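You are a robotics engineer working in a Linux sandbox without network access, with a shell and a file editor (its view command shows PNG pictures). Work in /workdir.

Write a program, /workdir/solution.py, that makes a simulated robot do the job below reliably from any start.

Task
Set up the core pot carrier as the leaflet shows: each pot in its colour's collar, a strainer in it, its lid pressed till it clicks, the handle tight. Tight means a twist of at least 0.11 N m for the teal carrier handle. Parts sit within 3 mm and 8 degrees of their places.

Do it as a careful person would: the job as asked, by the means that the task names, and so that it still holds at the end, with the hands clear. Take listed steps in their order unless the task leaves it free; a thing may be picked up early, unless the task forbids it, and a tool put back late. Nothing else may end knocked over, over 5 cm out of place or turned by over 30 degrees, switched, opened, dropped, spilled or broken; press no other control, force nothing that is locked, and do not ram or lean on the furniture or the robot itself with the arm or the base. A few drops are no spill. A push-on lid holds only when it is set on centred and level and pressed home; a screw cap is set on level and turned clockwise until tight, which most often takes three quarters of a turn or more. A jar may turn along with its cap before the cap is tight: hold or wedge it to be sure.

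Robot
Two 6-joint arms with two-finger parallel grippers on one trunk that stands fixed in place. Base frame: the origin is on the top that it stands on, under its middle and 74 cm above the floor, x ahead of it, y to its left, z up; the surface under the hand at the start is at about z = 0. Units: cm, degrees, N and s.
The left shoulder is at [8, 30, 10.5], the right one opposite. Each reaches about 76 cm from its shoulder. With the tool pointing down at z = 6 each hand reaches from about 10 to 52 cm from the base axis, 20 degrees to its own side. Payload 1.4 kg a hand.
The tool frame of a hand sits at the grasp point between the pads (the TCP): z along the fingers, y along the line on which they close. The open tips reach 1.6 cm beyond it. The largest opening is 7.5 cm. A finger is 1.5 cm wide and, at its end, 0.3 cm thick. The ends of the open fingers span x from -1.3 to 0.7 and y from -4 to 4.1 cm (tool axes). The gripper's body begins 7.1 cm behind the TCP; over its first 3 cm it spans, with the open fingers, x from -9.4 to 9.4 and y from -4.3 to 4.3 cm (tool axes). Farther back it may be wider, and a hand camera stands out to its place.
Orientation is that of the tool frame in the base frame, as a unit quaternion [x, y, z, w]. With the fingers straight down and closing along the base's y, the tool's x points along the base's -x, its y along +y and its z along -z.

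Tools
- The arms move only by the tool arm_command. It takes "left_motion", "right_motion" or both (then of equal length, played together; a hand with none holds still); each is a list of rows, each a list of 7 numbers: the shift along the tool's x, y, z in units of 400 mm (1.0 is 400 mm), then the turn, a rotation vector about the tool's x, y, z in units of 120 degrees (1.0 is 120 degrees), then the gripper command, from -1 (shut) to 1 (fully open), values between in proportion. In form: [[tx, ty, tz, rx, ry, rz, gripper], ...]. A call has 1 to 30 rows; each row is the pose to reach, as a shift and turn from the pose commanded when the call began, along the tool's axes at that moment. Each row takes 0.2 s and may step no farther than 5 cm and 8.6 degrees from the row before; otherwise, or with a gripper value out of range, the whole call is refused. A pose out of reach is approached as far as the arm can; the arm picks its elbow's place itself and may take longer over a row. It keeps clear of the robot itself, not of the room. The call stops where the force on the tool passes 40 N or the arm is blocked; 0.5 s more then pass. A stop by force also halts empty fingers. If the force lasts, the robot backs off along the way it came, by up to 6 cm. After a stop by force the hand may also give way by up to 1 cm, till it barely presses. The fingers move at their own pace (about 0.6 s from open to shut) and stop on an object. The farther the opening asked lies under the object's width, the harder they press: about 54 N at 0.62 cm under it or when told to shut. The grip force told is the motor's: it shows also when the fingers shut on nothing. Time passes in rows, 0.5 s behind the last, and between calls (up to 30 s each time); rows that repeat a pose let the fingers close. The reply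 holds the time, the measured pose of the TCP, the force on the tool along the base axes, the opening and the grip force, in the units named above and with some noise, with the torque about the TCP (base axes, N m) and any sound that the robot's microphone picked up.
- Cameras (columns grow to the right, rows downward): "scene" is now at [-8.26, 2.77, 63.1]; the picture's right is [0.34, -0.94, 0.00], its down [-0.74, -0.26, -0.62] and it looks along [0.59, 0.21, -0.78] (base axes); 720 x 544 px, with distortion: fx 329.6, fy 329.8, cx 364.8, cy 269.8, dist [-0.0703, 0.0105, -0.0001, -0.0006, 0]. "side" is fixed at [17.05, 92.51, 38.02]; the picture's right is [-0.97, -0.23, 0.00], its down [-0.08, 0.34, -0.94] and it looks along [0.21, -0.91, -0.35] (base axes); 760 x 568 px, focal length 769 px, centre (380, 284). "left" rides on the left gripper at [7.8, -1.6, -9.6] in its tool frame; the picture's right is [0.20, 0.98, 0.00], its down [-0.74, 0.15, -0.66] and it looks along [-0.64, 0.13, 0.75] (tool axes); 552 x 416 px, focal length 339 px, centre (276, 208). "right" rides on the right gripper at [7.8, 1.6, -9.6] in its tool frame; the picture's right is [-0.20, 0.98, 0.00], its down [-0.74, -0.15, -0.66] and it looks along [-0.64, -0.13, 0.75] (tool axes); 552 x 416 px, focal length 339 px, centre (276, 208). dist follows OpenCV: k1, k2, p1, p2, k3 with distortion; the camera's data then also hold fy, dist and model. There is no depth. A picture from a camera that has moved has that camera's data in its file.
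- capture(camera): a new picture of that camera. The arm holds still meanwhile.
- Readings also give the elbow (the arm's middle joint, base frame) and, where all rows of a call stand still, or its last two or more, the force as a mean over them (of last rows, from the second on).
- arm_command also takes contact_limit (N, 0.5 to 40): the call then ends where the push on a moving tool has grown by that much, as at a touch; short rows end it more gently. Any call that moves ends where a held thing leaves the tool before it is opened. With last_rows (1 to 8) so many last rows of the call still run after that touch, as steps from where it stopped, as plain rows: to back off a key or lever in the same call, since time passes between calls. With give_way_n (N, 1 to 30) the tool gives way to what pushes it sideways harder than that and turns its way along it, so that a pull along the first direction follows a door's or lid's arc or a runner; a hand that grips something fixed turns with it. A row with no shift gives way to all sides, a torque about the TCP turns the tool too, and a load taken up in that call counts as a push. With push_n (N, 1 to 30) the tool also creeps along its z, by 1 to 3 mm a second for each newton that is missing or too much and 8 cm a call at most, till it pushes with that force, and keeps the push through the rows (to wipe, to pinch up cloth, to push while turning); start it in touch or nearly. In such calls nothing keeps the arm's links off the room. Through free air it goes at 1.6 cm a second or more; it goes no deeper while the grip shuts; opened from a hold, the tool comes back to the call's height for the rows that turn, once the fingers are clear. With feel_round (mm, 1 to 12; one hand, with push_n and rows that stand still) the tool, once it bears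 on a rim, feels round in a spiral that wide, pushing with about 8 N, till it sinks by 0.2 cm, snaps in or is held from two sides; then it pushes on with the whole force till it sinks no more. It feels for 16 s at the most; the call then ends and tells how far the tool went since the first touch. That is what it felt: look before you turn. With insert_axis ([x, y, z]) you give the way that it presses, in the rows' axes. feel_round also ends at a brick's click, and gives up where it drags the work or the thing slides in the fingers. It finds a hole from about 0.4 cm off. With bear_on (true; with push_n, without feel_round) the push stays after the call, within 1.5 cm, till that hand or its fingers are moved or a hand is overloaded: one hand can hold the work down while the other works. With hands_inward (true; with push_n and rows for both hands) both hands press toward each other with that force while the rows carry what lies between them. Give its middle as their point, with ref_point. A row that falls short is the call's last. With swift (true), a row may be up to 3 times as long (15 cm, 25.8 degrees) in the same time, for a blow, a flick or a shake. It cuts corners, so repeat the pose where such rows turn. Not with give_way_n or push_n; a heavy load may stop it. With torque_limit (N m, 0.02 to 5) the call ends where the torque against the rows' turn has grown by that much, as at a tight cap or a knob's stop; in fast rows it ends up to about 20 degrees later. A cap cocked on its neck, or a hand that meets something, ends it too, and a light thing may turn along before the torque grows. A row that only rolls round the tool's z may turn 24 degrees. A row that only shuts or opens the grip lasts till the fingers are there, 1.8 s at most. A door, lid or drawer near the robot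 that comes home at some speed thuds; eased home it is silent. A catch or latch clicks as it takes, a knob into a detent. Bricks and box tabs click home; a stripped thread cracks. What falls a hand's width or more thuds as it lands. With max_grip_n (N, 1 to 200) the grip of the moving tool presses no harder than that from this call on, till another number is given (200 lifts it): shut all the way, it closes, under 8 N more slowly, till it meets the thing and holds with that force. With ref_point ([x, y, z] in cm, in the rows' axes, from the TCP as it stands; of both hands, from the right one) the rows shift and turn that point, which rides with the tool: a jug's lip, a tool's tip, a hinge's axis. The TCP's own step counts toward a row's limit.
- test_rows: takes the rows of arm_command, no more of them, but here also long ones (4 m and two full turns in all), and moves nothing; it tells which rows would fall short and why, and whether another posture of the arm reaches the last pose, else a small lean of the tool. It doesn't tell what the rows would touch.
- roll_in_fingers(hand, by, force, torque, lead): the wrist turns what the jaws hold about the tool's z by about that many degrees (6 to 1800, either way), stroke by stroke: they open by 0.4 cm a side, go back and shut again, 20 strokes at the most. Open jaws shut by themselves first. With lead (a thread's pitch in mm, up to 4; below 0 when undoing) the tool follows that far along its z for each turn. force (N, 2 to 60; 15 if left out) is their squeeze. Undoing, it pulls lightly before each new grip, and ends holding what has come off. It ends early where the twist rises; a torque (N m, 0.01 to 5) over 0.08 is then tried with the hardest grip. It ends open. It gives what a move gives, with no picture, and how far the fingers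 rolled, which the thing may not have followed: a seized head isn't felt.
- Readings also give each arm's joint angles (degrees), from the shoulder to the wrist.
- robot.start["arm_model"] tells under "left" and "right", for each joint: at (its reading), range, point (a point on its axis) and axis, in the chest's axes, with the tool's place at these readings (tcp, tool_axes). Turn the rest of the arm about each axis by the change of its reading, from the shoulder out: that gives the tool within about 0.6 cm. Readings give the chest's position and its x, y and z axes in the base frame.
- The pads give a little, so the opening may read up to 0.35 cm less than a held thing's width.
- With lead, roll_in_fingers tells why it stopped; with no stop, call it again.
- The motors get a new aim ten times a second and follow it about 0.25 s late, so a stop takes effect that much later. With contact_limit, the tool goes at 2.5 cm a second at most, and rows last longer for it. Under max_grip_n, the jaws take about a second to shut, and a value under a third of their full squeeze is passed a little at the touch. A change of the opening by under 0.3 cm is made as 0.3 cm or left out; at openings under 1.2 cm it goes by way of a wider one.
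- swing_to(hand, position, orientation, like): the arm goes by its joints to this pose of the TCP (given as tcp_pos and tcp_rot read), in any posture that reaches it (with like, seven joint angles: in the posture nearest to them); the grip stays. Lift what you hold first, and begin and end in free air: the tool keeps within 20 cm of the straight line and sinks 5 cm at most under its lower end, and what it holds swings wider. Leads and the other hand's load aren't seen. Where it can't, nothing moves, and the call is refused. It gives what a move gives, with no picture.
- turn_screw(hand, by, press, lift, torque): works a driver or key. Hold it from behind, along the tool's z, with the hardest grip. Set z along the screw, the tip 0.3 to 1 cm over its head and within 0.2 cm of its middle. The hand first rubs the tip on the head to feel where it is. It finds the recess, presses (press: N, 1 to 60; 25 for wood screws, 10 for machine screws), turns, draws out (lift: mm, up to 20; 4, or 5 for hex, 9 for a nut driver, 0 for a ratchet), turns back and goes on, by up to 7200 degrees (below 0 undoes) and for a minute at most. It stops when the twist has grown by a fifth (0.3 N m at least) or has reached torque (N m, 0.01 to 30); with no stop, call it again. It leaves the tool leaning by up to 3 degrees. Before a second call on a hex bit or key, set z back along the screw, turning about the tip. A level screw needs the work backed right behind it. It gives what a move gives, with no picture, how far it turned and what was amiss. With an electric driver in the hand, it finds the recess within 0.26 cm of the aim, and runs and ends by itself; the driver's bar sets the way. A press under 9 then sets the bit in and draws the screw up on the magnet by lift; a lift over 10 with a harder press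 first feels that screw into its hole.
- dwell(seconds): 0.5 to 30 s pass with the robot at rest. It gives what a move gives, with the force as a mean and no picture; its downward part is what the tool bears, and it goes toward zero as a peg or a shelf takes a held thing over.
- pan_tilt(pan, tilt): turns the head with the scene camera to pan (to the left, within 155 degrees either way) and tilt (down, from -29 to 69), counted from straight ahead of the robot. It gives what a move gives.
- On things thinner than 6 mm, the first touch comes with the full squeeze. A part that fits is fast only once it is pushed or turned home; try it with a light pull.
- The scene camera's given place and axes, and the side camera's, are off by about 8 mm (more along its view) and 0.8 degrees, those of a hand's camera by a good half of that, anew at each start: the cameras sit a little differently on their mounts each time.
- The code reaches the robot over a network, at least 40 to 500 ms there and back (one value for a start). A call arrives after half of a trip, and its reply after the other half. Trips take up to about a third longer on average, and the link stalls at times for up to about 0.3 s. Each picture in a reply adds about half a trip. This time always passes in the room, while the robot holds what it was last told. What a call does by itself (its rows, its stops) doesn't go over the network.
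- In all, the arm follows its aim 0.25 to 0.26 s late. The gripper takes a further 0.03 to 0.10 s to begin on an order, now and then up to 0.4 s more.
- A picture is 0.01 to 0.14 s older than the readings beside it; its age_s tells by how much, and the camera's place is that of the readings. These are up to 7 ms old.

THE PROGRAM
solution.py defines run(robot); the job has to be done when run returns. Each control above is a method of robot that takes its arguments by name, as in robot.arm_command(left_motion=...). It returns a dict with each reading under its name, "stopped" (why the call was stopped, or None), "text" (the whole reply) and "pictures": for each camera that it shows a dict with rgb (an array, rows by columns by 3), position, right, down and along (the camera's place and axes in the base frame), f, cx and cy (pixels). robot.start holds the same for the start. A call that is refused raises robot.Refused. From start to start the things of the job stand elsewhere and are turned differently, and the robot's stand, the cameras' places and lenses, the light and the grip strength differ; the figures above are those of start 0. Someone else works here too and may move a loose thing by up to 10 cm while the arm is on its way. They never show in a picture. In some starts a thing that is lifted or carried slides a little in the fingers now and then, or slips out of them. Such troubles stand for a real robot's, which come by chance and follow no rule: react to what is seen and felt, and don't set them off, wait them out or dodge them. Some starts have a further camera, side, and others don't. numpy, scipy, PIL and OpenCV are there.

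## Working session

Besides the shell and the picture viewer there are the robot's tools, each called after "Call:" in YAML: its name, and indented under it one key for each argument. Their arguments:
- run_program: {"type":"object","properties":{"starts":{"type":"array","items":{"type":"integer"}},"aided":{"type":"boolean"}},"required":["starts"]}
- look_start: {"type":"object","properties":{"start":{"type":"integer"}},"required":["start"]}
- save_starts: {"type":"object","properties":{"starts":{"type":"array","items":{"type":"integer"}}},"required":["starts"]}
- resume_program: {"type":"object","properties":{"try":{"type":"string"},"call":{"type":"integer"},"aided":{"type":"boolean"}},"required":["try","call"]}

Start 0 reads:
time_s: 0.0
left_tcp_pos: [39.83, 29.59, 11.47]
left_tcp_rot: [0.001, 1.0, -0.004, -0.008]
left_ft_force: [0.0, -0.2, -1.1]
left_torque: [0.0, -0.01, -0.01]
left_gripper_width: 7.49
left_grip_force: 0.1
left_joint angles: [0.4, 25.6, 0.0, 75.6, 79.7, 89.5, 0.3]
left_elbow: [19.4, 29.9, 34.31]
right_tcp_pos: [39.93, -29.62, 12.55]
right_tcp_rot: [-0.001, 1.0, 0.003, -0.003]
right_ft_force: [-0.2, -0.2, -0.7]
right_torque: [0.0, -0.02, 0.01]
right_gripper_width: 7.49
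right_grip_force: 0.0
right_joint angles: [0.4, 25.6, 0.0, 73.1, 81.7, 89.7, 0.4]
right_elbow: [19.39, -29.9, 34.29]
chest position: [0.01, -0.01, 10.48]
chest axes: [[1.0, 0.0, 0.0], [0.0, 1.0, 0.0], [0.0, 0.0, 1.0]]
head pan, tilt: [19.7, 51.4]
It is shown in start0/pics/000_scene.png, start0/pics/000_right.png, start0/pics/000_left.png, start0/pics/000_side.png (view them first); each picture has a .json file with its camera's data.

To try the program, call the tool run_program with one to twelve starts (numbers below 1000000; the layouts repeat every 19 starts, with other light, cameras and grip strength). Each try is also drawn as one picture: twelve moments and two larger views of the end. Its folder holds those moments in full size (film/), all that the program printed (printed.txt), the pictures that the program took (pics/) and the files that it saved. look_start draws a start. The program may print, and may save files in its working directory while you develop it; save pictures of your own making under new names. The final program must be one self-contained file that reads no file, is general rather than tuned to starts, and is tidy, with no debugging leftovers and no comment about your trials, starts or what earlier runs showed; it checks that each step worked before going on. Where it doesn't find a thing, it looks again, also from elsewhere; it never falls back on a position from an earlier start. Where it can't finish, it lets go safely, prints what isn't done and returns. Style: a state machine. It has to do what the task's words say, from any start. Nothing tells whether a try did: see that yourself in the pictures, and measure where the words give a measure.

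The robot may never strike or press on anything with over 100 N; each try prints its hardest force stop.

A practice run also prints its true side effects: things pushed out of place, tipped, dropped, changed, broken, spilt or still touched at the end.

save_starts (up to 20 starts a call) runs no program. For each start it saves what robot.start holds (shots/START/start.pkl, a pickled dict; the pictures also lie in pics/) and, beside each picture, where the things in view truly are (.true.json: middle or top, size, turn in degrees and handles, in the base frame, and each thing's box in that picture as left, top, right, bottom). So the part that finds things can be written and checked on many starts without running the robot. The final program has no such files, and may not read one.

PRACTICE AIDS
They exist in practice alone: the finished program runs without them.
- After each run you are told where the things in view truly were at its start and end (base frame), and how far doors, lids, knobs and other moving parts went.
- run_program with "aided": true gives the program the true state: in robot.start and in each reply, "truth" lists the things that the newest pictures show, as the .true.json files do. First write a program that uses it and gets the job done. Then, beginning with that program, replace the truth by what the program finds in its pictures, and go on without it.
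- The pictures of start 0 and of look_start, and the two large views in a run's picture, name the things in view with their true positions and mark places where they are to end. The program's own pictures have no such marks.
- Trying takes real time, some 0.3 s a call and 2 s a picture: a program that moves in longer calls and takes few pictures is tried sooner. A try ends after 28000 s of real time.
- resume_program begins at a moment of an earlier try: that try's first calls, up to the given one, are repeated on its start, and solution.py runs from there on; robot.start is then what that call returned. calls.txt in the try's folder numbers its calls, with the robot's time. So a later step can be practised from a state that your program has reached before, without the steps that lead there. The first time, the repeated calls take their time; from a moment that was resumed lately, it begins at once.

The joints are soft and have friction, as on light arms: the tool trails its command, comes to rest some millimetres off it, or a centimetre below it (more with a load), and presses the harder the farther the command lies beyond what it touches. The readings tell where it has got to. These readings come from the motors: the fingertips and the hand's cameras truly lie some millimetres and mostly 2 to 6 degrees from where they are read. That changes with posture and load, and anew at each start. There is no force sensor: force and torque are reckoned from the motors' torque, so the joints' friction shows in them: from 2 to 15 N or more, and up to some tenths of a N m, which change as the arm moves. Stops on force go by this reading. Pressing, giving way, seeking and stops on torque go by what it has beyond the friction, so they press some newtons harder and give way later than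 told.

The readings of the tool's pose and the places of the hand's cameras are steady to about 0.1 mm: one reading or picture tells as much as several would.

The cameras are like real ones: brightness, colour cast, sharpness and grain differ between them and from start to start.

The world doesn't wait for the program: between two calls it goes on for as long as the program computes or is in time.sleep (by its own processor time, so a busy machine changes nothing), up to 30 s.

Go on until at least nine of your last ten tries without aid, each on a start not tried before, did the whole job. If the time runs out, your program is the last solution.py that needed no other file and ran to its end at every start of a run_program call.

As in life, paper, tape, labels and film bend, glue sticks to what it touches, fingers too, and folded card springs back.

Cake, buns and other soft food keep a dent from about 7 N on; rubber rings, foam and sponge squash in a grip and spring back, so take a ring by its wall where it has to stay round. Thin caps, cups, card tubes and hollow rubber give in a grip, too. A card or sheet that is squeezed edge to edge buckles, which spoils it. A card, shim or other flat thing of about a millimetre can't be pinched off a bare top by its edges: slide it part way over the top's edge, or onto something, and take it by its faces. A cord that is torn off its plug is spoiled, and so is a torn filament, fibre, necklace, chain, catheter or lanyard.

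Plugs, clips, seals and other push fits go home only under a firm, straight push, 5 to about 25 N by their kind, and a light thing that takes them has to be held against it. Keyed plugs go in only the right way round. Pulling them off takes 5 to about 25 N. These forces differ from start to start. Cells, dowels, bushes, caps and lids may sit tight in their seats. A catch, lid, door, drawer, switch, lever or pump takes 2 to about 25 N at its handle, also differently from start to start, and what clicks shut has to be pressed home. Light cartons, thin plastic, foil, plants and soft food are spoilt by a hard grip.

```bash
cd /workdir; ls -laR . | head -50; for f in start0/pics/*.json; do echo $f; cat $f; echo; done; nproc; free -g; python3 -c "import cv2, scipy, numpy; print(cv2.__version__, scipy.__version__, numpy.__version__)"; pip list 2>/dev/null
```

```text
.:
total 16
drwxr-xr-x  4 agent agent 4096 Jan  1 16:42 .
drwxr-xr-x 22 root  root  4096 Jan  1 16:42 ..
drwxr-xr-x  2 agent agent 4096 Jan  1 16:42 pics
drwxr-xr-x  3 agent agent 4096 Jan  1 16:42 start0

./pics:
total 8
drwxr-xr-x 2 agent agent 4096 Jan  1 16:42 .
drwxr-xr-x 4 agent agent 4096 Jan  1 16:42 ..

./start0:
total 12
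drwxr-xr-x 3 agent agent 4096 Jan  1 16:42 .
drwxr-xr-x 4 agent agent 4096 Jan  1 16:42 ..
drwxr-xr-x 2 agent agent 4096 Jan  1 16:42 pics

./start0/pics:
total 1756
drwxr-xr-x 2 agent agent   4096 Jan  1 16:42 .
drwxr-xr-x 3 agent agent   4096 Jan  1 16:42 ..
-rw-r--r-- 1 agent agent    192 Jan  1  1970 000_left.json
-rw-r--r-- 1 agent agent 339641 Jan  1  1970 000_left.png
-rw-r--r-- 1 agent agent    196 Jan  1  1970 000_right.json
-rw-r--r-- 1 agent agent 329000 Jan  1  1970 000_right.png
-rw-r--r-- 1 agent agent    273 Jan  1  1970 000_scene.json
-rw-r--r-- 1 agent agent 523791 Jan  1  1970 000_scene.png
-rw-r--r-- 1 agent agent    196 Jan  1  1970 000_side.json
-rw-r--r-- 1 agent agent 576085 Jan  1  1970 000_side.png
start0/pics/000_left.json
{"position": [32.16, 28.04, 21.35], "right": [-0.1987, 0.98, -0.0054], "down": [0.75, 0.1556, 0.6429], "along": [0.6309, 0.1237, -0.7659], "f": 339.3, "cx": 276.0, "cy": 208.0, "age_s": 0.118}
start0/pics/000_right.json
{"position": [32.27, -27.97, 22.24], "right": [0.2043, 0.9789, 0.0033], "down": [0.7433, -0.1573, 0.6502], "along": [0.637, -0.1303, -0.7598], "f": 339.3, "cx": 276.0, "cy": 208.0, "age_s": 0.116}
start0/pics/000_scene.json
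{"position": [-8.26, 2.77, 63.1], "right": [0.3371, -0.9415, 0.0], "down": [-0.7361, -0.2636, -0.6234], "along": [0.5869, 0.2102, -0.7819], "f": 329.6, "cx": 364.8, "cy": 269.8, "fy": 329.8, "dist": [-0.0703, 0.0105, -0.0001, -0.0006, 0], "model": "radial", "age_s": 0.108}
start0/pics/000_side.json
{"position": [17.05, 92.51, 38.02], "right": [-0.9738, -0.2273, 0.0], "down": [-0.0801, 0.3432, -0.9358], "along": [0.2127, -0.9113, -0.3525], "f": 769.4, "cx": 380.0, "cy": 284.0, "age_s": 0.103}
2
               total        used        free      shared  buff/cache   available
Mem:               3           0           3           0           0           3
Swap:              0           0           0
4.12.0 1.16.1 2.3.5
```

View /workdir/start0/pics/000_scene.png

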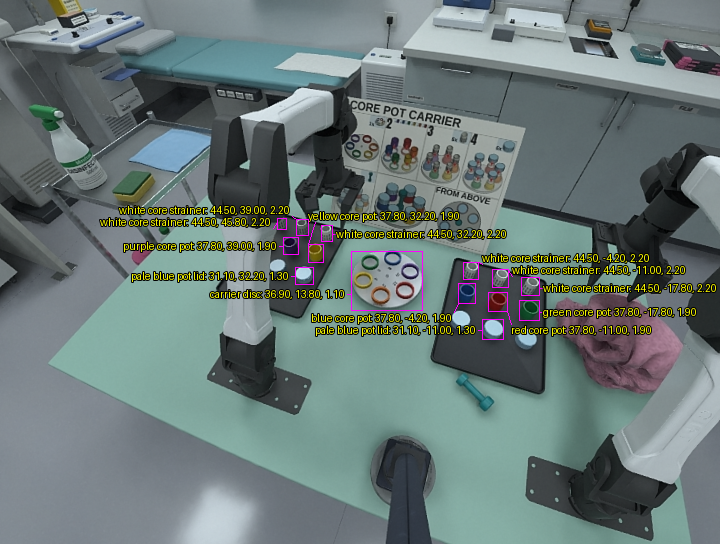

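View /workdir/start0/pics/000_right.png

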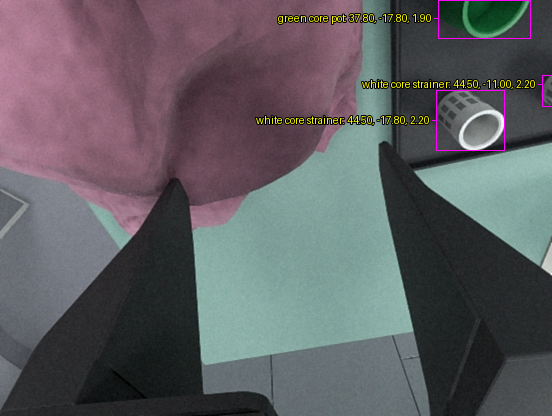

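View /workdir/start0/pics/000_left.png

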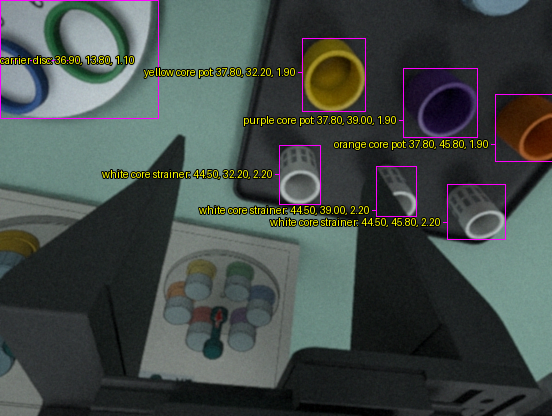

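View /workdir/start0/pics/000_side.png

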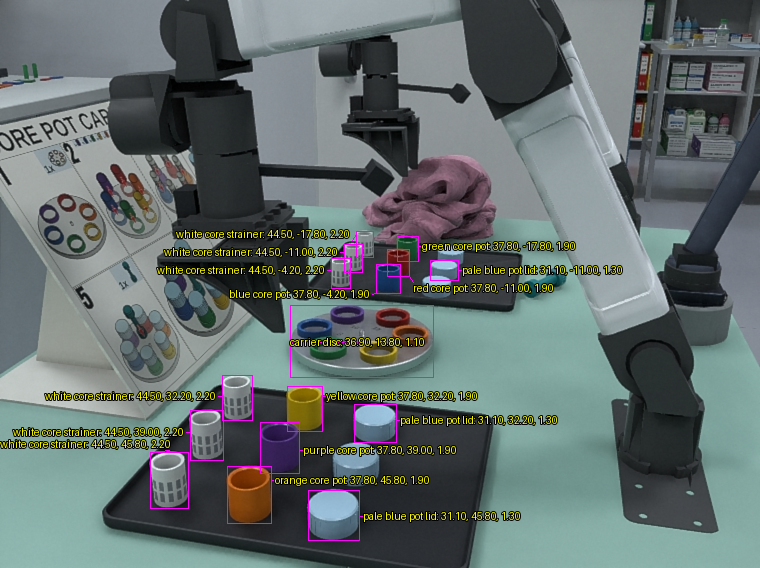

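Call:
save_starts:
  starts: [0,1,2,3,4,5,6,7,8,9,10,11,12,13,14,15,16,17,18]

```text
shots/0: start.pkl, pics/000_scene.true.json, pics/000_right.true.json, pics/000_left.true.json, pics/000_side.true.json
shots/1: start.pkl, pics/000_scene.true.json, pics/000_right.true.json, pics/000_left.true.json, pics/000_side.true.json
shots/2: start.pkl, pics/000_scene.true.json, pics/000_right.true.json, pics/000_left.true.json, pics/000_side.true.json
shots/3: start.pkl, pics/000_scene.true.json, pics/000_right.true.json, pics/000_left.true.json, pics/000_side.true.json
shots/4: start.pkl, pics/000_scene.true.json, pics/000_right.true.json, pics/000_left.true.json, pics/000_side.true.json
shots/5: start.pkl, pics/000_scene.true.json, pics/000_right.true.json, pics/000_left.true.json, pics/000_side.true.json
shots/6: start.pkl, pics/000_scene.true.json, pics/000_right.true.json, pics/000_left.true.json, pics/000_side.true.json
shots/7: start.pkl, pics/000_scene.true.json, pics/000_right.true.json, pics/000_left.true.json, pics/000_side.true.json
shots/8: start.pkl, pics/000_scene.true.json, pics/000_right.true.json, pics/000_left.true.json, pics/000_side.true.json
shots/9: start.pkl, pics/000_scene.true.json, pics/000_right.true.json, pics/000_left.true.json, pics/000_side.true.json
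shots/10: start.pkl, pics/000_scene.true.json, pics/000_right.true.json, pics/000_left.true.json, pics/000_side.true.json
shots/11: start.pkl, pics/000_scene.true.json, pics/000_right.true.json, pics/000_left.true.json, pics/000_side.true.json
shots/12: start.pkl, pics/000_scene.true.json, pics/000_right.true.json, pics/000_left.true.json, pics/000_side.true.json
shots/13: start.pkl, pics/000_scene.true.json, pics/000_right.true.json, pics/000_left.true.json, pics/000_side.true.json
shots/14: start.pkl, pics/000_scene.true.json, pics/000_right.true.json, pics/000_left.true.json, pics/000_side.true.json
shots/15: start.pkl, pics/000_scene.true.json, pics/000_right.true.json, pics/000_left.true.json, pics/000_side.true.json
shots/16: start.pkl, pics/000_scene.true.json, pics/000_right.true.json, pics/000_left.true.json, pics/000_side.true.json
shots/17: start.pkl, pics/000_scene.true.json, pics/000_right.true.json, pics/000_left.true.json, pics/000_side.true.json
shots/18: start.pkl, pics/000_scene.true.json, pics/000_right.true.json, pics/000_left.true.json, pics/000_side.true.json
```

```bash
cd /workdir; ls shots/0 shots/0/pics; cat shots/0/pics/000_scene.true.json; echo; cat shots/0/pics/000_side.true.json; python3 -c "
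import pickle
d=pickle.load(open('shots/0/start.pkl','rb'))
for k,v in d.items():
    if k=='pictures':
        for c,p in v.items():
            print(c,{a:(b if a!='rgb' else b.shape) for a,b in p.items()})
    else: print(k,repr(v))
"
```

```text
shots/0:
pics
start.pkl

shots/0/pics:
000_left.json
000_left.png
000_left.true.json
000_right.json
000_right.png
000_right.true.json
000_scene.json
000_scene.png
000_scene.true.json
000_side.json
000_side.png
000_side.true.json
{"time_s": 0.0, "things": [{"name": "carrier disc", "centre": [36.9, 13.8, 1.1], "size": [16.4, 16.4, 2.2], "yaw": 153.0, "tilt": 0, "foot_top_z": [0.0, 2.2], "box": [351, 251, 422, 310]}, {"name": "red core pot", "centre": [37.8, -11.0, 1.9], "size": [3.2, 3.2, 3.0], "yaw": -90.0, "tilt": 0, "foot_top_z": [0.4, 3.4], "box": [488, 292, 507, 311]}, {"name": "white core strainer", "centre": [44.5, -11.0, 2.2], "size": [2.6, 2.6, 3.5], "yaw": -90.0, "tilt": 0, "foot_top_z": [0.4, 3.9], "box": [492, 269, 508, 287]}, {"name": "orange core pot", "centre": [37.8, 45.8, 1.9], "size": [3.2, 3.2, 3.0], "yaw": -90.0, "tilt": 0, "foot_top_z": [0.4, 3.4]}, {"name": "white core strainer", "centre": [44.5, 45.8, 2.2], "size": [2.6, 2.6, 3.5], "yaw": -90.0, "tilt": 0, "foot_top_z": [0.4, 3.9], "box": [277, 218, 286, 229]}, {"name": "yellow core pot", "centre": [37.8, 32.2, 1.9], "size": [3.2, 3.2, 3.0], "yaw": -90.0, "tilt": 0, "foot_top_z": [0.4, 3.4], "box": [308, 244, 323, 262]}, {"name": "white core strainer", "centre": [44.5, 32.2, 2.2], "size": [2.6, 2.6, 3.5], "yaw": -90.0, "tilt": 0, "foot_top_z": [0.4, 3.9], "box": [321, 225, 332, 241]}, {"name": "green core pot", "centre": [37.8, -17.8, 1.9], "size": [3.2, 3.2, 3.0], "yaw": -90.0, "tilt": 0, "foot_top_z": [0.4, 3.4], "box": [519, 300, 539, 320]}, {"name":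 "white core strainer", "centre": [44.5, -17.8, 2.2], "size": [2.6, 2.6, 3.5], "yaw": -90.0, "tilt": 0, "foot_top_z": [0.4, 3.9], "box": [521, 277, 539, 295]}, {"name": "blue core pot", "centre": [37.8, -4.2, 1.9], "size": [3.2, 3.2, 3.0], "yaw": -90.0, "tilt": 0, "foot_top_z": [0.4, 3.4], "box": [458, 283, 475, 303]}, {"name": "white core strainer", "centre": [44.5, -4.2, 2.2], "size": [2.6, 2.6, 3.5], "yaw": -90.0, "tilt": 0, "foot_top_z": [0.4, 3.9], "box": [463, 262, 478, 279]}, {"name": "purple core pot", "centre": [37.8, 39.0, 1.9], "size": [3.2, 3.2, 3.0], "yaw": -90.0, "tilt": 0, "foot_top_z": [0.4, 3.4], "box": [283, 237, 298, 254]}, {"name": "white core strainer", "centre": [44.5, 39.0, 2.2], "size": [2.6, 2.6, 3.5], "yaw": -90.0, "tilt": 0, "foot_top_z": [0.4, 3.9], "box": [296, 219, 308, 235]}, {"name": "pale blue pot lid", "centre": [31.1, -11.0, 1.3], "size": [3.8, 3.8, 1.8], "yaw": -90.0, "tilt": 0, "foot_top_z": [0.4, 2.2], "box": [482, 319, 503, 339]}, {"name": "pale blue pot lid", "centre": [31.1, 45.8, 1.3], "size": [3.8, 3.8, 1.8], "yaw": -90.0, "tilt": 0, "foot_top_z": [0.4, 2.2]}, {"name": "pale blue pot lid", "centre": [31.1, 32.2, 1.3], "size": [3.8, 3.8, 1.8], "yaw": -90.0, "tilt": 0, "foot_top_z": [0.4, 2.2], "box": [295, 267, 313, 284]}]}
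{"time_s": 0.0, "things": [{"name": "carrier disc", "centre": [36.9, 13.8, 1.1], "size": [16.4, 16.4, 2.2], "yaw": 153.0, "tilt": 0, "foot_top_z": [0.0, 2.2], "box": [290, 305, 433, 377]}, {"name": "red core pot", "centre": [37.8, -11.0, 1.9], "size": [3.2, 3.2, 3.0], "yaw": -90.0, "tilt": 0, "foot_top_z": [0.4, 3.4], "box": [387, 249, 409, 276]}, {"name": "white core strainer", "centre": [44.5, -11.0, 2.2], "size": [2.6, 2.6, 3.5], "yaw": -90.0, "tilt": 0, "foot_top_z": [0.4, 3.9], "box": [344, 244, 362, 272]}, {"name": "orange core pot", "centre": [37.8, 45.8, 1.9], "size": [3.2, 3.2, 3.0], "yaw": -90.0, "tilt": 0, "foot_top_z": [0.4, 3.4], "box": [227, 466, 271, 523]}, {"name": "white core strainer", "centre": [44.5, 45.8, 2.2], "size": [2.6, 2.6, 3.5], "yaw": -90.0, "tilt": 0, "foot_top_z": [0.4, 3.9], "box": [150, 452, 188, 508]}, {"name": "yellow core pot", "centre": [37.8, 32.2, 1.9], "size": [3.2, 3.2, 3.0], "yaw": -90.0, "tilt": 0, "foot_top_z": [0.4, 3.4], "box": [287, 386, 322, 431]}, {"name": "white core strainer", "centre": [44.5, 32.2, 2.2], "size": [2.6, 2.6, 3.5], "yaw": -90.0, "tilt": 0, "foot_top_z": [0.4, 3.9], "box": [222, 375, 252, 420]}, {"name": "green core pot", "centre": [37.8, -17.8, 1.9], "size": [3.2, 3.2, 3.0], "yaw": -90.0, "tilt": 0, "foot_top_z": [0.4, 3.4], "box": [397, 236, 418, 261]}, {"name": "white core strainer", "centre": [44.5, -17.8, 2.2], "size": [2.6, 2.6, 3.5], "yaw": -90.0, "tilt": 0, "foot_top_z": [0.4, 3.9], "box": [356, 231, 373, 257]}, {"name": "blue core pot", "centre": [37.8, -4.2, 1.9], "size": [3.2, 3.2, 3.0], "yaw": -90.0, "tilt": 0, "foot_top_z": [0.4, 3.4], "box": [376, 264, 400, 293]}, {"name": "white core strainer", "centre": [44.5, -4.2, 2.2], "size": [2.6, 2.6, 3.5], "yaw": -90.0, "tilt": 0, "foot_top_z": [0.4,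 3.9], "box": [331, 258, 350, 288]}, {"name": "purple core pot", "centre": [37.8, 39.0, 1.9], "size": [3.2, 3.2, 3.0], "yaw": -90.0, "tilt": 0, "foot_top_z": [0.4, 3.4], "box": [260, 422, 299, 473]}, {"name": "white core strainer", "centre": [44.5, 39.0, 2.2], "size": [2.6, 2.6, 3.5], "yaw": -90.0, "tilt": 0, "foot_top_z": [0.4, 3.9], "box": [190, 410, 223, 460]}, {"name": "pale blue pot lid", "centre": [31.1, -11.0, 1.3], "size": [3.8, 3.8, 1.8], "yaw": -90.0, "tilt": 0, "foot_top_z": [0.4, 2.2], "box": [430, 260, 458, 280]}, {"name": "pale blue pot lid", "centre": [31.1, 45.8, 1.3], "size": [3.8, 3.8, 1.8], "yaw": -90.0, "tilt": 0, "foot_top_z": [0.4, 2.2], "box": [308, 490, 359, 540]}, {"name": "pale blue pot lid", "centre": [31.1, 32.2, 1.3], "size": [3.8, 3.8, 1.8], "yaw": -90.0, "tilt": 0, "foot_top_z": [0.4, 2.2], "box": [354, 404, 396, 442]}]}stopped None
text 'time_s: 0.0\nleft_tcp_pos: [39.83, 29.59, 11.47]\nleft_tcp_rot: [0.001, 1.0, -0.004, -0.008]\nleft_ft_force: [0.0, -0.2, -1.1]\nleft_torque: [0.0, -0.01, -0.01]\nleft_gripper_width: 7.49\nleft_grip_force: 0.1\nleft_joint angles: [0.4, 25.6, 0.0, 75.6, 79.7, 89.5, 0.3]\nleft_elbow: [19.4, 29.9, 34.31]\nright_tcp_pos: [39.93, -29.62, 12.55]\nright_tcp_rot: [-0.001, 1.0, 0.003, -0.003]\nright_ft_force: [-0.2, -0.2, -0.7]\nright_torque: [0.0, -0.02, 0.01]\nright_gripper_width: 7.49\nright_grip_force: 0.0\nright_joint angles: [0.4, 25.6, 0.0, 73.1, 81.7, 89.7, 0.4]\nright_elbow: [19.39, -29.9, 34.29]\nchest position: [0.01, -0.01, 10.48]\nchest axes: [[1.0, 0.0, 0.0], [0.0, 1.0, 0.0], [0.0, 0.0, 1.0]]\nhead pan, tilt: [19.7, 51.4]'
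time_s 0.0
left_tcp_pos [39.83, 29.59, 11.47]
left_tcp_rot [0.001, 1.0, -0.004, -0.008]
left_ft_force [0.0, -0.2, -1.1]
left_torque [0.0, -0.01, -0.01]
left_gripper_width 7.49
left_grip_force 0.1
left_joint angles [0.4, 25.6, 0.0, 75.6, 79.7, 89.5, 0.3]
left_elbow [19.4, 29.9, 34.31]
right_tcp_pos [39.93, -29.62, 12.55]
right_tcp_rot [-0.001, 1.0, 0.003, -0.003]
right_ft_force [-0.2, -0.2, -0.7]
right_torque [0.0, -0.02, 0.01]
right_gripper_width 7.49
right_grip_force 0.0
right_joint angles [0.4, 25.6, 0.0, 73.1, 81.7, 89.7, 0.4]
right_elbow [19.39, -29.9, 34.29]
chest position [0.01, -0.01, 10.48]
chest axes [[1.0, 0.0, 0.0], [0.0, 1.0, 0.0], [0.0, 0.0, 1.0]]
head pan, tilt [19.7, 51.4]
scene {'position': array([-8.26,  2.77, 63.1 ]), 'right': array([ 0.3371, -0.9415,  0.    ]), 'down': array([-0.7361, -0.2636, -0.6234]), 'along': array([ 0.5869,  0.2102, -0.7819]), 'f': 329.6, 'cx': 364.8, 'cy': 269.8, 'fy': 329.8, 'dist': array([-0.0703,  0.0105, -0.0001, -0.0006,  0.    ]), 'model': 'radial', 'age_s': 0.108, 'rgb': (544, 720, 3)}
right {'position': array([ 32.27, -27.97,  22.24]), 'right': array([0.2043, 0.9789, 0.0033]), 'down': array([ 0.7433, -0.1573,  0.6502]), 'along': array([ 0.637 , -0.1303, -0.7598]), 'f': 339.3, 'cx': 276.0, 'cy': 208.0, 'age_s': 0.116, 'rgb': (416, 552, 3)}
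left {'position': array([32.16, 28.04, 21.35]), 'right': array([-0.1987,  0.98  , -0.0054]), 'down': array([0.75  , 0.1556, 0.6429]), 'along': array([ 0.6309,  0.1237, -0.7659]), 'f': 339.3, 'cx': 276.0, 'cy': 208.0, 'age_s': 0.118, 'rgb': (416, 552, 3)}
side {'position': array([17.05, 92.51, 38.02]), 'right': array([-0.9738, -0.2273,  0.    ]), 'down': array([-0.0801,  0.3432, -0.9358]), 'along': array([ 0.2127, -0.9113, -0.3525]), 'f': 769.4, 'cx': 380.0, 'cy': 284.0, 'age_s': 0.103, 'rgb': (568, 760, 3)}
arm_model {'left': {'at': [0.43, 25.65, 0.0, 75.56, 79.73, 89.49, 0.32], 'range': [[-148.0, 173.0], [-88.0, 118.0], [0.0, 0.0], [2.0, 175.0], [-88.0, 88.0], [2.0, 178.0], [-118.0, 118.0]], 'point': [[6.0, 30.0, -4.09], [8.0, 29.98, 0.0], [8.0, 29.98, 0.0], [19.43, 29.9, 23.8], [44.62, 29.71, 24.92], [48.45, 29.68, 17.46], [44.45, 29.68, 14.0]], 'axis': [[0.0, 0.0, -1.0], [0.0075, 1.0, 0.0], [0.0, 0.0, 0.0], [0.0075, 1.0, 0.0], [0.0075, 1.0, 0.0], [0.9998, -0.0075, -0.0164], [0.0164, 0.0088, 0.9998]], 'slides': [False, False, False, False, False, False, False], 'tcp': [39.83, 29.57, 0.97], 'tool_axes': [[-0.9999, 0.0018, 0.0164], [0.0017, 1.0, -0.0088], [-0.0164, -0.0088, -0.9998]]}, 'right': {'at': [0.44, 25.57, 0.0, 73.12, 81.72, 89.7, 0.37], 'range': [[-148.0, 173.0], [-88.0, 118.0], [0.0, 0.0], [2.0, 175.0], [-88.0, 88.0], [2.0, 178.0], [-118.0, 118.0]], 'point': [[6.0, -30.0, -4.09], [8.0, -29.98, 0.0], [8.0, -29.98, 0.0], [19.39, -29.9, 23.82], [44.52, -29.7, 26.05], [48.41, -29.68, 18.62], [44.44, -29.69, 15.12]], 'axis': [[0.0, 0.0, 1.0], [-0.0076, 1.0, 0.0], [0.0, 0.0, 0.0], [-0.0076, 1.0, 0.0], [-0.0076, 1.0, 0.0], [-0.9999, -0.0076, 0.0072], [-0.0072, 0.0052, -1.0]], 'slides': [False, False, False, False, False, False, False], 'tcp': [39.94, -29.63, 2.05], 'tool_axes':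 [[-1.0, -0.0011, 0.0072], [-0.001, 1.0, 0.0052], [-0.0072, 0.0052, -1.0]]}}
```

```bash
cd /workdir; mkdir -p tmp; python3 -c "
import cv2, numpy as np
ims=[cv2.imread(f'shots/{i}/pics/000_scene.png') for i in range(19)]
for i,im in enumerate(ims): cv2.putText(im,str(i),(10,40),0,1.3,(0,0,255),3); print(i,im.shape)
ims=[cv2.resize(im,(720,544)) for im in ims]
ims.append(ims[0]*0)
for k in range(5):
    s=ims[4*k:4*k+4]
    cv2.imwrite(f'tmp/sc{k}.png',np.vstack([np.hstack(s[:2]),np.hstack(s[2:])]))
im=cv2.imread('shots/0/pics/000_scene.png')
cv2.imwrite('tmp/z.png',cv2.resize(im[80:420,260:580],None,fx=4,fy=4,interpolation=cv2.INTER_CUBIC))
"
python3 -c "
import json,glob
for i in range(19):
    seen={}
    for f in sorted(glob.glob(f'/workdir/shots/{i}/pics/*.true.json')):
        for t in json.load(open(f))['things']:
            seen[(t['name'],tuple(t['centre']))]=t
    print('---',i, len(glob.glob(f'/workdir/shots/{i}/pics/*.true.json')))
    for k in sorted(seen):
        t=seen[k]; print('  ',t['name'],t['centre'],t['size'],t['yaw'],t['tilt'],t['foot_top_z'], {a:b for a,b in t.items() if a not in ('name','centre','size','yaw','tilt','foot_top_z','box')} or '')
" > tmp/layouts.txt; head -130 tmp/layouts.txt
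```

```text
0 (544, 720, 3)
1 (544, 720, 3)
2 (544, 720, 3)
3 (544, 720, 3)
4 (544, 720, 3)
5 (544, 720, 3)
6 (544, 720, 3)
7 (544, 720, 3)
8 (544, 720, 3)
9 (544, 720, 3)
10 (544, 720, 3)
11 (544, 720, 3)
12 (544, 720, 3)
13 (544, 720, 3)
14 (544, 720, 3)
15 (544, 720, 3)
16 (544, 720, 3)
17 (544, 720, 3)
18 (544, 720, 3)
--- 0 4
   blue core pot [37.8, -4.2, 1.9] [3.2, 3.2, 3.0] -90.0 0 [0.4, 3.4] 
   carrier disc [36.9, 13.8, 1.1] [16.4, 16.4, 2.2] 153.0 0 [0.0, 2.2] 
   green core pot [37.8, -17.8, 1.9] [3.2, 3.2, 3.0] -90.0 0 [0.4, 3.4] 
   orange core pot [37.8, 45.8, 1.9] [3.2, 3.2, 3.0] -90.0 0 [0.4, 3.4] 
   pale blue pot lid [31.1, -11.0, 1.3] [3.8, 3.8, 1.8] -90.0 0 [0.4, 2.2] 
   pale blue pot lid [31.1, 32.2, 1.3] [3.8, 3.8, 1.8] -90.0 0 [0.4, 2.2] 
   pale blue pot lid [31.1, 45.8, 1.3] [3.8, 3.8, 1.8] -90.0 0 [0.4, 2.2] 
   purple core pot [37.8, 39.0, 1.9] [3.2, 3.2, 3.0] -90.0 0 [0.4, 3.4] 
   red core pot [37.8, -11.0, 1.9] [3.2, 3.2, 3.0] -90.0 0 [0.4, 3.4] 
   white core strainer [44.5, -17.8, 2.2] [2.6, 2.6, 3.5] -90.0 0 [0.4, 3.9] 
   white core strainer [44.5, -11.0, 2.2] [2.6, 2.6, 3.5] -90.0 0 [0.4, 3.9] 
   white core strainer [44.5, -4.2, 2.2] [2.6, 2.6, 3.5] -90.0 0 [0.4, 3.9] 
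   white core strainer [44.5, 32.2, 2.2] [2.6, 2.6, 3.5] -90.0 0 [0.4, 3.9] 
   white core strainer [44.5, 39.0, 2.2] [2.6, 2.6, 3.5] -90.0 0 [0.4, 3.9] 
   white core strainer [44.5, 45.8, 2.2] [2.6, 2.6, 3.5] -90.0 0 [0.4, 3.9] 
   yellow core pot [37.8, 32.2, 1.9] [3.2, 3.2, 3.0] -90.0 0 [0.4, 3.4] 
--- 1 4
   blue core pot [37.8, -34.2, 1.9] [3.2, 3.2, 3.0] -90.0 0 [0.4, 3.4] 
   carrier disc [30.6, -17.3, 1.1] [16.4, 16.4, 2.2] -90.0 0 [0.0, 2.2] 
   green core pot [37.8, -47.8, 1.9] [3.2, 3.2, 3.0] -90.0 0 [0.4, 3.4] 
   orange core pot [37.7, 16.4, 1.9] [3.2, 3.2, 3.0] -84.0 0 [0.4, 3.4] 
   pale blue pot lid [31.1, -41.0, 1.3] [3.8, 3.8, 1.8] -90.0 0 [0.4, 2.2] 
   pale blue pot lid [31.1, 15.7, 1.3] [3.8, 3.8, 1.8] -84.0 0 [0.4, 2.2] 
   pale blue pot lid [32.6, 2.2, 1.3] [3.8, 3.8, 1.8] -84.0 0 [0.4, 2.2] 
   purple core pot [38.5, 9.7, 1.9] [3.2, 3.2, 3.0] -84.0 0 [0.4, 3.4] 
   red core pot [37.8, -41.0, 1.9] [3.2, 3.2, 3.0] -90.0 0 [0.4, 3.4] 
   white core strainer [44.4, 17.2, 2.2] [2.6, 2.6, 3.5] -84.0 0 [0.4, 3.9] 
   white core strainer [44.5, -47.8, 2.2] [2.6, 2.6, 3.5] -90.0 0 [0.4, 3.9] 
   white core strainer [44.5, -41.0, 2.2] [2.6, 2.6, 3.5] -90.0 0 [0.4, 3.9] 
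   white core strainer [44.5, -34.2, 2.2] [2.6, 2.6, 3.5] -90.0 0 [0.4, 3.9] 
   white core strainer [45.1, 10.4, 2.2] [2.6, 2.6, 3.5] -84.0 0 [0.4, 3.9] 
   white core strainer [45.9, 3.6, 2.2] [2.6, 2.6, 3.5] -84.0 0 [0.4, 3.9] 
   yellow core pot [39.2, 2.9, 1.9] [3.2, 3.2, 3.0] -84.0 0 [0.4, 3.4] 
--- 2 4
   blue core pot [50.9, -18.7, 1.9] [3.2, 3.2, 3.0] -45.0 0 [0.4, 3.4] 
   carrier disc [33.1, -7.2, 1.1] [16.4, 16.4, 2.2] 42.0 0 [0.0, 2.2] 
   green core pot [60.5, -28.3, 1.9] [3.2, 3.2, 3.0] -45.0 0 [0.4, 3.4] 
   orange core pot [17.1, 18.4, 1.9] [3.2, 3.2, 3.0] -45.0 0 [0.4, 3.4] 
   pale blue pot lid [12.3, 13.7, 1.3] [3.8, 3.8, 1.8] -45.0 0 [0.4, 2.2] 
   pale blue pot lid [22.0, 4.1, 1.3] [3.8, 3.8, 1.8] -45.0 0 [0.4, 2.2] 
   pale blue pot lid [51.0, -28.2, 1.3] [3.8, 3.8, 1.8] -45.0 0 [0.4, 2.2] 
   purple core pot [21.9, 13.6, 1.9] [3.2, 3.2, 3.0] -45.0 0 [0.4, 3.4] 
   red core pot [55.7, -23.5, 1.9] [3.2, 3.2, 3.0] -45.0 0 [0.4, 3.4] 
   white core strainer [21.8, 23.2, 2.2] [2.6, 2.6, 3.5] -45.0 0 [0.4, 3.9] 
   white core strainer [26.6, 18.3, 2.2] [2.6, 2.6, 3.5] -45.0 0 [0.4, 3.9] 
   white core strainer [31.4, 13.5, 2.2] [2.6, 2.6, 3.5] -45.0 0 [0.4, 3.9] 
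   white core strainer [55.6, -13.9, 2.2] [2.6, 2.6, 3.5] -45.0 0 [0.4, 3.9] 
   white core strainer [60.5, -18.7, 2.2] [2.6, 2.6, 3.5] -45.0 0 [0.4, 3.9] 
   white core strainer [65.3, -23.5, 2.2] [2.6, 2.6, 3.5] -45.0 0 [0.4, 3.9] 
   yellow core pot [26.7, 8.8, 1.9] [3.2, 3.2, 3.0] -45.0 0 [0.4, 3.4] 
--- 3 4
   blue core pot [37.8, -34.2, 1.9] [3.2, 3.2, 3.0] -90.0 0 [0.4, 3.4] 
   carrier disc [30.4, -16.5, 1.1] [16.4, 16.4, 2.2] 25.0 0 [0.0, 2.2] 
   green core pot [37.8, -47.8, 1.9] [3.2, 3.2, 3.0] -90.0 0 [0.4, 3.4] 
   orange core pot [36.4, 15.7, 1.9] [3.2, 3.2, 3.0] -86.0 0 [0.4, 3.4] 
   pale blue pot lid [29.7, 15.2, 1.3] [3.8, 3.8, 1.8] -86.0 0 [0.4, 2.2] 
   pale blue pot lid [30.8, 1.6, 1.3] [3.8, 3.8, 1.8] -86.0 0 [0.4, 2.2] 
   pale blue pot lid [31.1, -41.0, 1.3] [3.8, 3.8, 1.8] -90.0 0 [0.4, 2.2] 
   purple core pot [36.9, 8.9, 1.9] [3.2, 3.2, 3.0] -86.0 0 [0.4, 3.4] 
   red core pot [37.8, -41.0, 1.9] [3.2, 3.2, 3.0] -90.0 0 [0.4, 3.4] 
   white core strainer [43.1, 16.2, 2.2] [2.6, 2.6, 3.5] -86.0 0 [0.4, 3.9] 
   white core strainer [43.6, 9.4, 2.2] [2.6, 2.6, 3.5] -86.0 0 [0.4, 3.9] 
   white core strainer [44.1, 2.7, 2.2] [2.6, 2.6, 3.5] -86.0 0 [0.4, 3.9] 
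   white core strainer [44.5, -47.8, 2.2] [2.6, 2.6, 3.5] -90.0 0 [0.4, 3.9] 
   white core strainer [44.5, -41.0, 2.2] [2.6, 2.6, 3.5] -90.0 0 [0.4, 3.9] 
   white core strainer [44.5, -34.2, 2.2] [2.6, 2.6, 3.5] -90.0 0 [0.4, 3.9] 
   yellow core pot [37.5, 2.1, 1.9] [3.2, 3.2, 3.0] -86.0 0 [0.4, 3.4] 
--- 4 4
   blue core pot [32.8, -39.2, 1.9] [3.2, 3.2, 3.0] -90.0 0 [0.4, 3.4] 
   carrier disc [27.3, -19.8, 1.1] [16.4, 16.4, 2.2] -73.0 0 [0.0, 2.2] 
   green core pot [32.8, -52.8, 1.9] [3.2, 3.2, 3.0] -90.0 0 [0.4, 3.4] 
   orange core pot [32.8, 10.6, 1.9] [3.2, 3.2, 3.0] -93.0 0 [0.4, 3.4] 
   pale blue pot lid [25.4, -2.7, 1.3] [3.8, 3.8, 1.8] -93.0 0 [0.4, 2.2] 
   pale blue pot lid [26.1, -46.0, 1.3] [3.8, 3.8, 1.8] -90.0 0 [0.4, 2.2] 
   pale blue pot lid [26.1, 10.9, 1.3] [3.8, 3.8, 1.8] -93.0 0 [0.4, 2.2] 
   purple core pot [32.4, 3.8, 1.9] [3.2, 3.2, 3.0] -93.0 0 [0.4, 3.4] 
   red core pot [32.8, -46.0, 1.9] [3.2, 3.2, 3.0] -90.0 0 [0.4, 3.4] 
   white core strainer [38.8, -3.4, 2.2] [2.6, 2.6, 3.5] -93.0 0 [0.4, 3.9] 
   white core strainer [39.1, 3.4, 2.2] [2.6, 2.6, 3.5] -93.0 0 [0.4, 3.9] 
   white core strainer [39.5, -52.8, 2.2] [2.6, 2.6, 3.5] -90.0 0 [0.4, 3.9] 
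   white core strainer [39.5, -46.0, 2.2] [2.6, 2.6, 3.5] -90.0 0 [0.4, 3.9] 
   white core strainer [39.5, -39.2, 2.2] [2.6, 2.6, 3.5] -90.0 0 [0.4, 3.9] 
   white core strainer [39.5, 10.2, 2.2] [2.6, 2.6, 3.5] -93.0 0 [0.4, 3.9] 
   yellow core pot [32.1, -3.0, 1.9] [3.2, 3.2, 3.0] -93.0 0 [0.4, 3.4] 
--- 5 4
   blue core pot [37.8, -34.2, 1.9] [3.2, 3.2, 3.0] -90.0 0 [0.4, 3.4] 
   carrier disc [28.7, -19.6, 1.1] [16.4, 16.4, 2.2] 176.0 0 [0.0, 2.2] 
   green core pot [37.8, -47.8, 1.9] [3.2, 3.2, 3.0] -90.0 0 [0.4, 3.4] 
   orange core pot [37.0, 14.7, 1.9] [3.2, 3.2, 3.0] -81.0 0 [0.4, 3.4] 
   pale blue pot lid [30.4, 13.7, 1.3] [3.8, 3.8, 1.8] -81.0 0 [0.4, 2.2] 
   pale blue pot lid [31.1, -41.0, 1.3] [3.8, 3.8, 1.8] -90.0 0 [0.4, 2.2] 
   pale blue pot lid [32.4, 0.3, 1.3] [3.8, 3.8, 1.8] -81.0 0 [0.4, 2.2] 
   purple core pot [38.0, 8.0, 1.9] [3.2, 3.2, 3.0] -81.0 0 [0.4, 3.4] 
   red core pot [37.8, -41.0, 1.9] [3.2, 3.2, 3.0] -90.0 0 [0.4, 3.4] 
   white core strainer [43.6, 15.7, 2.2] [2.6, 2.6, 3.5] -81.0 0 [0.4, 3.9] 
   white core strainer [44.5, -47.8, 2.2] [2.6, 2.6, 3.5] -90.0 0 [0.4, 3.9] 
   white core strainer [44.5, -41.0, 2.2] [2.6, 2.6, 3.5] -90.0 0 [0.4, 3.9] 
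   white core strainer [44.5, -34.2, 2.2] [2.6, 2.6, 3.5] -90.0 0 [0.4, 3.9] 
   white core strainer [44.6, 9.0, 2.2] [2.6, 2.6, 3.5] -81.0 0 [0.4, 3.9] 
   white core strainer [45.7, 2.3, 2.2] [2.6, 2.6, 3.5] -81.0 0 [0.4, 3.9] 
   yellow core pot [39.1, 1.3, 1.9] [3.2, 3.2, 3.0] -81.0 0 [0.4, 3.4] 
--- 6 4
   blue core pot [37.8, -4.2, 1.9] [3.2, 3.2, 3.0] -90.0 0 [0.4, 3.4] 
   carrier disc [38.5, 13.7, 1.1] [16.4, 16.4, 2.2] 131.0 0 [0.0, 2.2] 
   green core pot [37.8, -17.8, 1.9] [3.2, 3.2, 3.0] -90.0 0 [0.4, 3.4] 
   orange core pot [38.3, 46.1, 1.9] [3.2, 3.2, 3.0] -85.0 0 [0.4, 3.4] 
   pale blue pot lid [31.1, -11.0, 1.3] [3.8, 3.8, 1.8] -90.0 0 [0.4, 2.2] 
   pale blue pot lid [31.6, 45.5, 1.3] [3.8, 3.8, 1.8] -85.0 0 [0.4, 2.2] 
   pale blue pot lid [32.8, 32.0, 1.3] [3.8, 3.8, 1.8] -85.0 0 [0.4, 2.2] 
   purple core pot [38.9, 39.3, 1.9] [3.2, 3.2, 3.0] -85.0 0 [0.4, 3.4] 
   red core pot [37.8, -11.0, 1.9] [3.2, 3.2, 3.0] -90.0 0 [0.4, 3.4] 
   white core strainer [44.5, -17.8, 2.2] [2.6, 2.6, 3.5] -90.0 0 [0.4, 3.9] 
   white core strainer [44.5, -11.0, 2.2] [2.6, 2.6, 3.5] -90.0 0 [0.4, 3.9] 
   white core strainer [44.5, -4.2, 2.2] [2.6, 2.6, 3.5] -90.0 0 [0.4, 3.9] 
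   white core strainer [45.0, 46.7, 2.2] [2.6, 2.6, 3.5] -85.0 0 [0.4, 3.9] 
   white core strainer [45.6, 39.9, 2.2] [2.6, 2.6, 3.5] -85.0 0 [0.4, 3.9] 
   white core strainer [46.2, 33.1, 2.2] [2.6, 2.6, 3.5] -85.0 0 [0.4, 3.9] 
   yellow core pot [39.5, 32.5, 1.9] [3.2, 3.2, 3.0] -85.0 0 [0.4, 3.4] 
--- 7 4
   blue core pot [37.8, -34.2, 1.9] [3.2, 3.2, 3.0] -90.0 0 [0.4, 3.4] 
   carrier disc [31.4, -17.9, 1.1] [16.4, 16.4, 2.2] -90.0 0 [0.0, 2.2] 
   green core pot [37.8, -47.8, 1.9] [3.2, 3.2, 3.0] -90.0 0 [0.4, 3.4] 
   orange core pot [37.1, 14.8, 1.9] [3.2, 3.2, 3.0] -91.0 0 [0.4, 3.4] 
   pale blue pot lid [30.2, 1.3, 1.3] [3.8, 3.8, 1.8] -91.0 0 [0.4, 2.2] 
   pale blue pot lid [30.4, 14.9, 1.3] [3.8, 3.8, 1.8] -91.0 0 [0.4, 2.2] 
   pale blue pot lid [31.1, -41.0, 1.3] [3.8, 3.8, 1.8] -90.0 0 [0.4, 2.2] 
   purple core pot [37.0, 8.0, 1.9] [3.2, 3.2, 3.0] -91.0 0 [0.4, 3.4] 
   red core pot [37.8, -41.0, 1.9] [3.2, 3.2, 3.0] -90.0 0 [0.4, 3.4] 
   white core strainer [43.6, 1.1, 2.2] [2.6, 2.6, 3.5] -91.0 0 [0.4, 3.9] 
```

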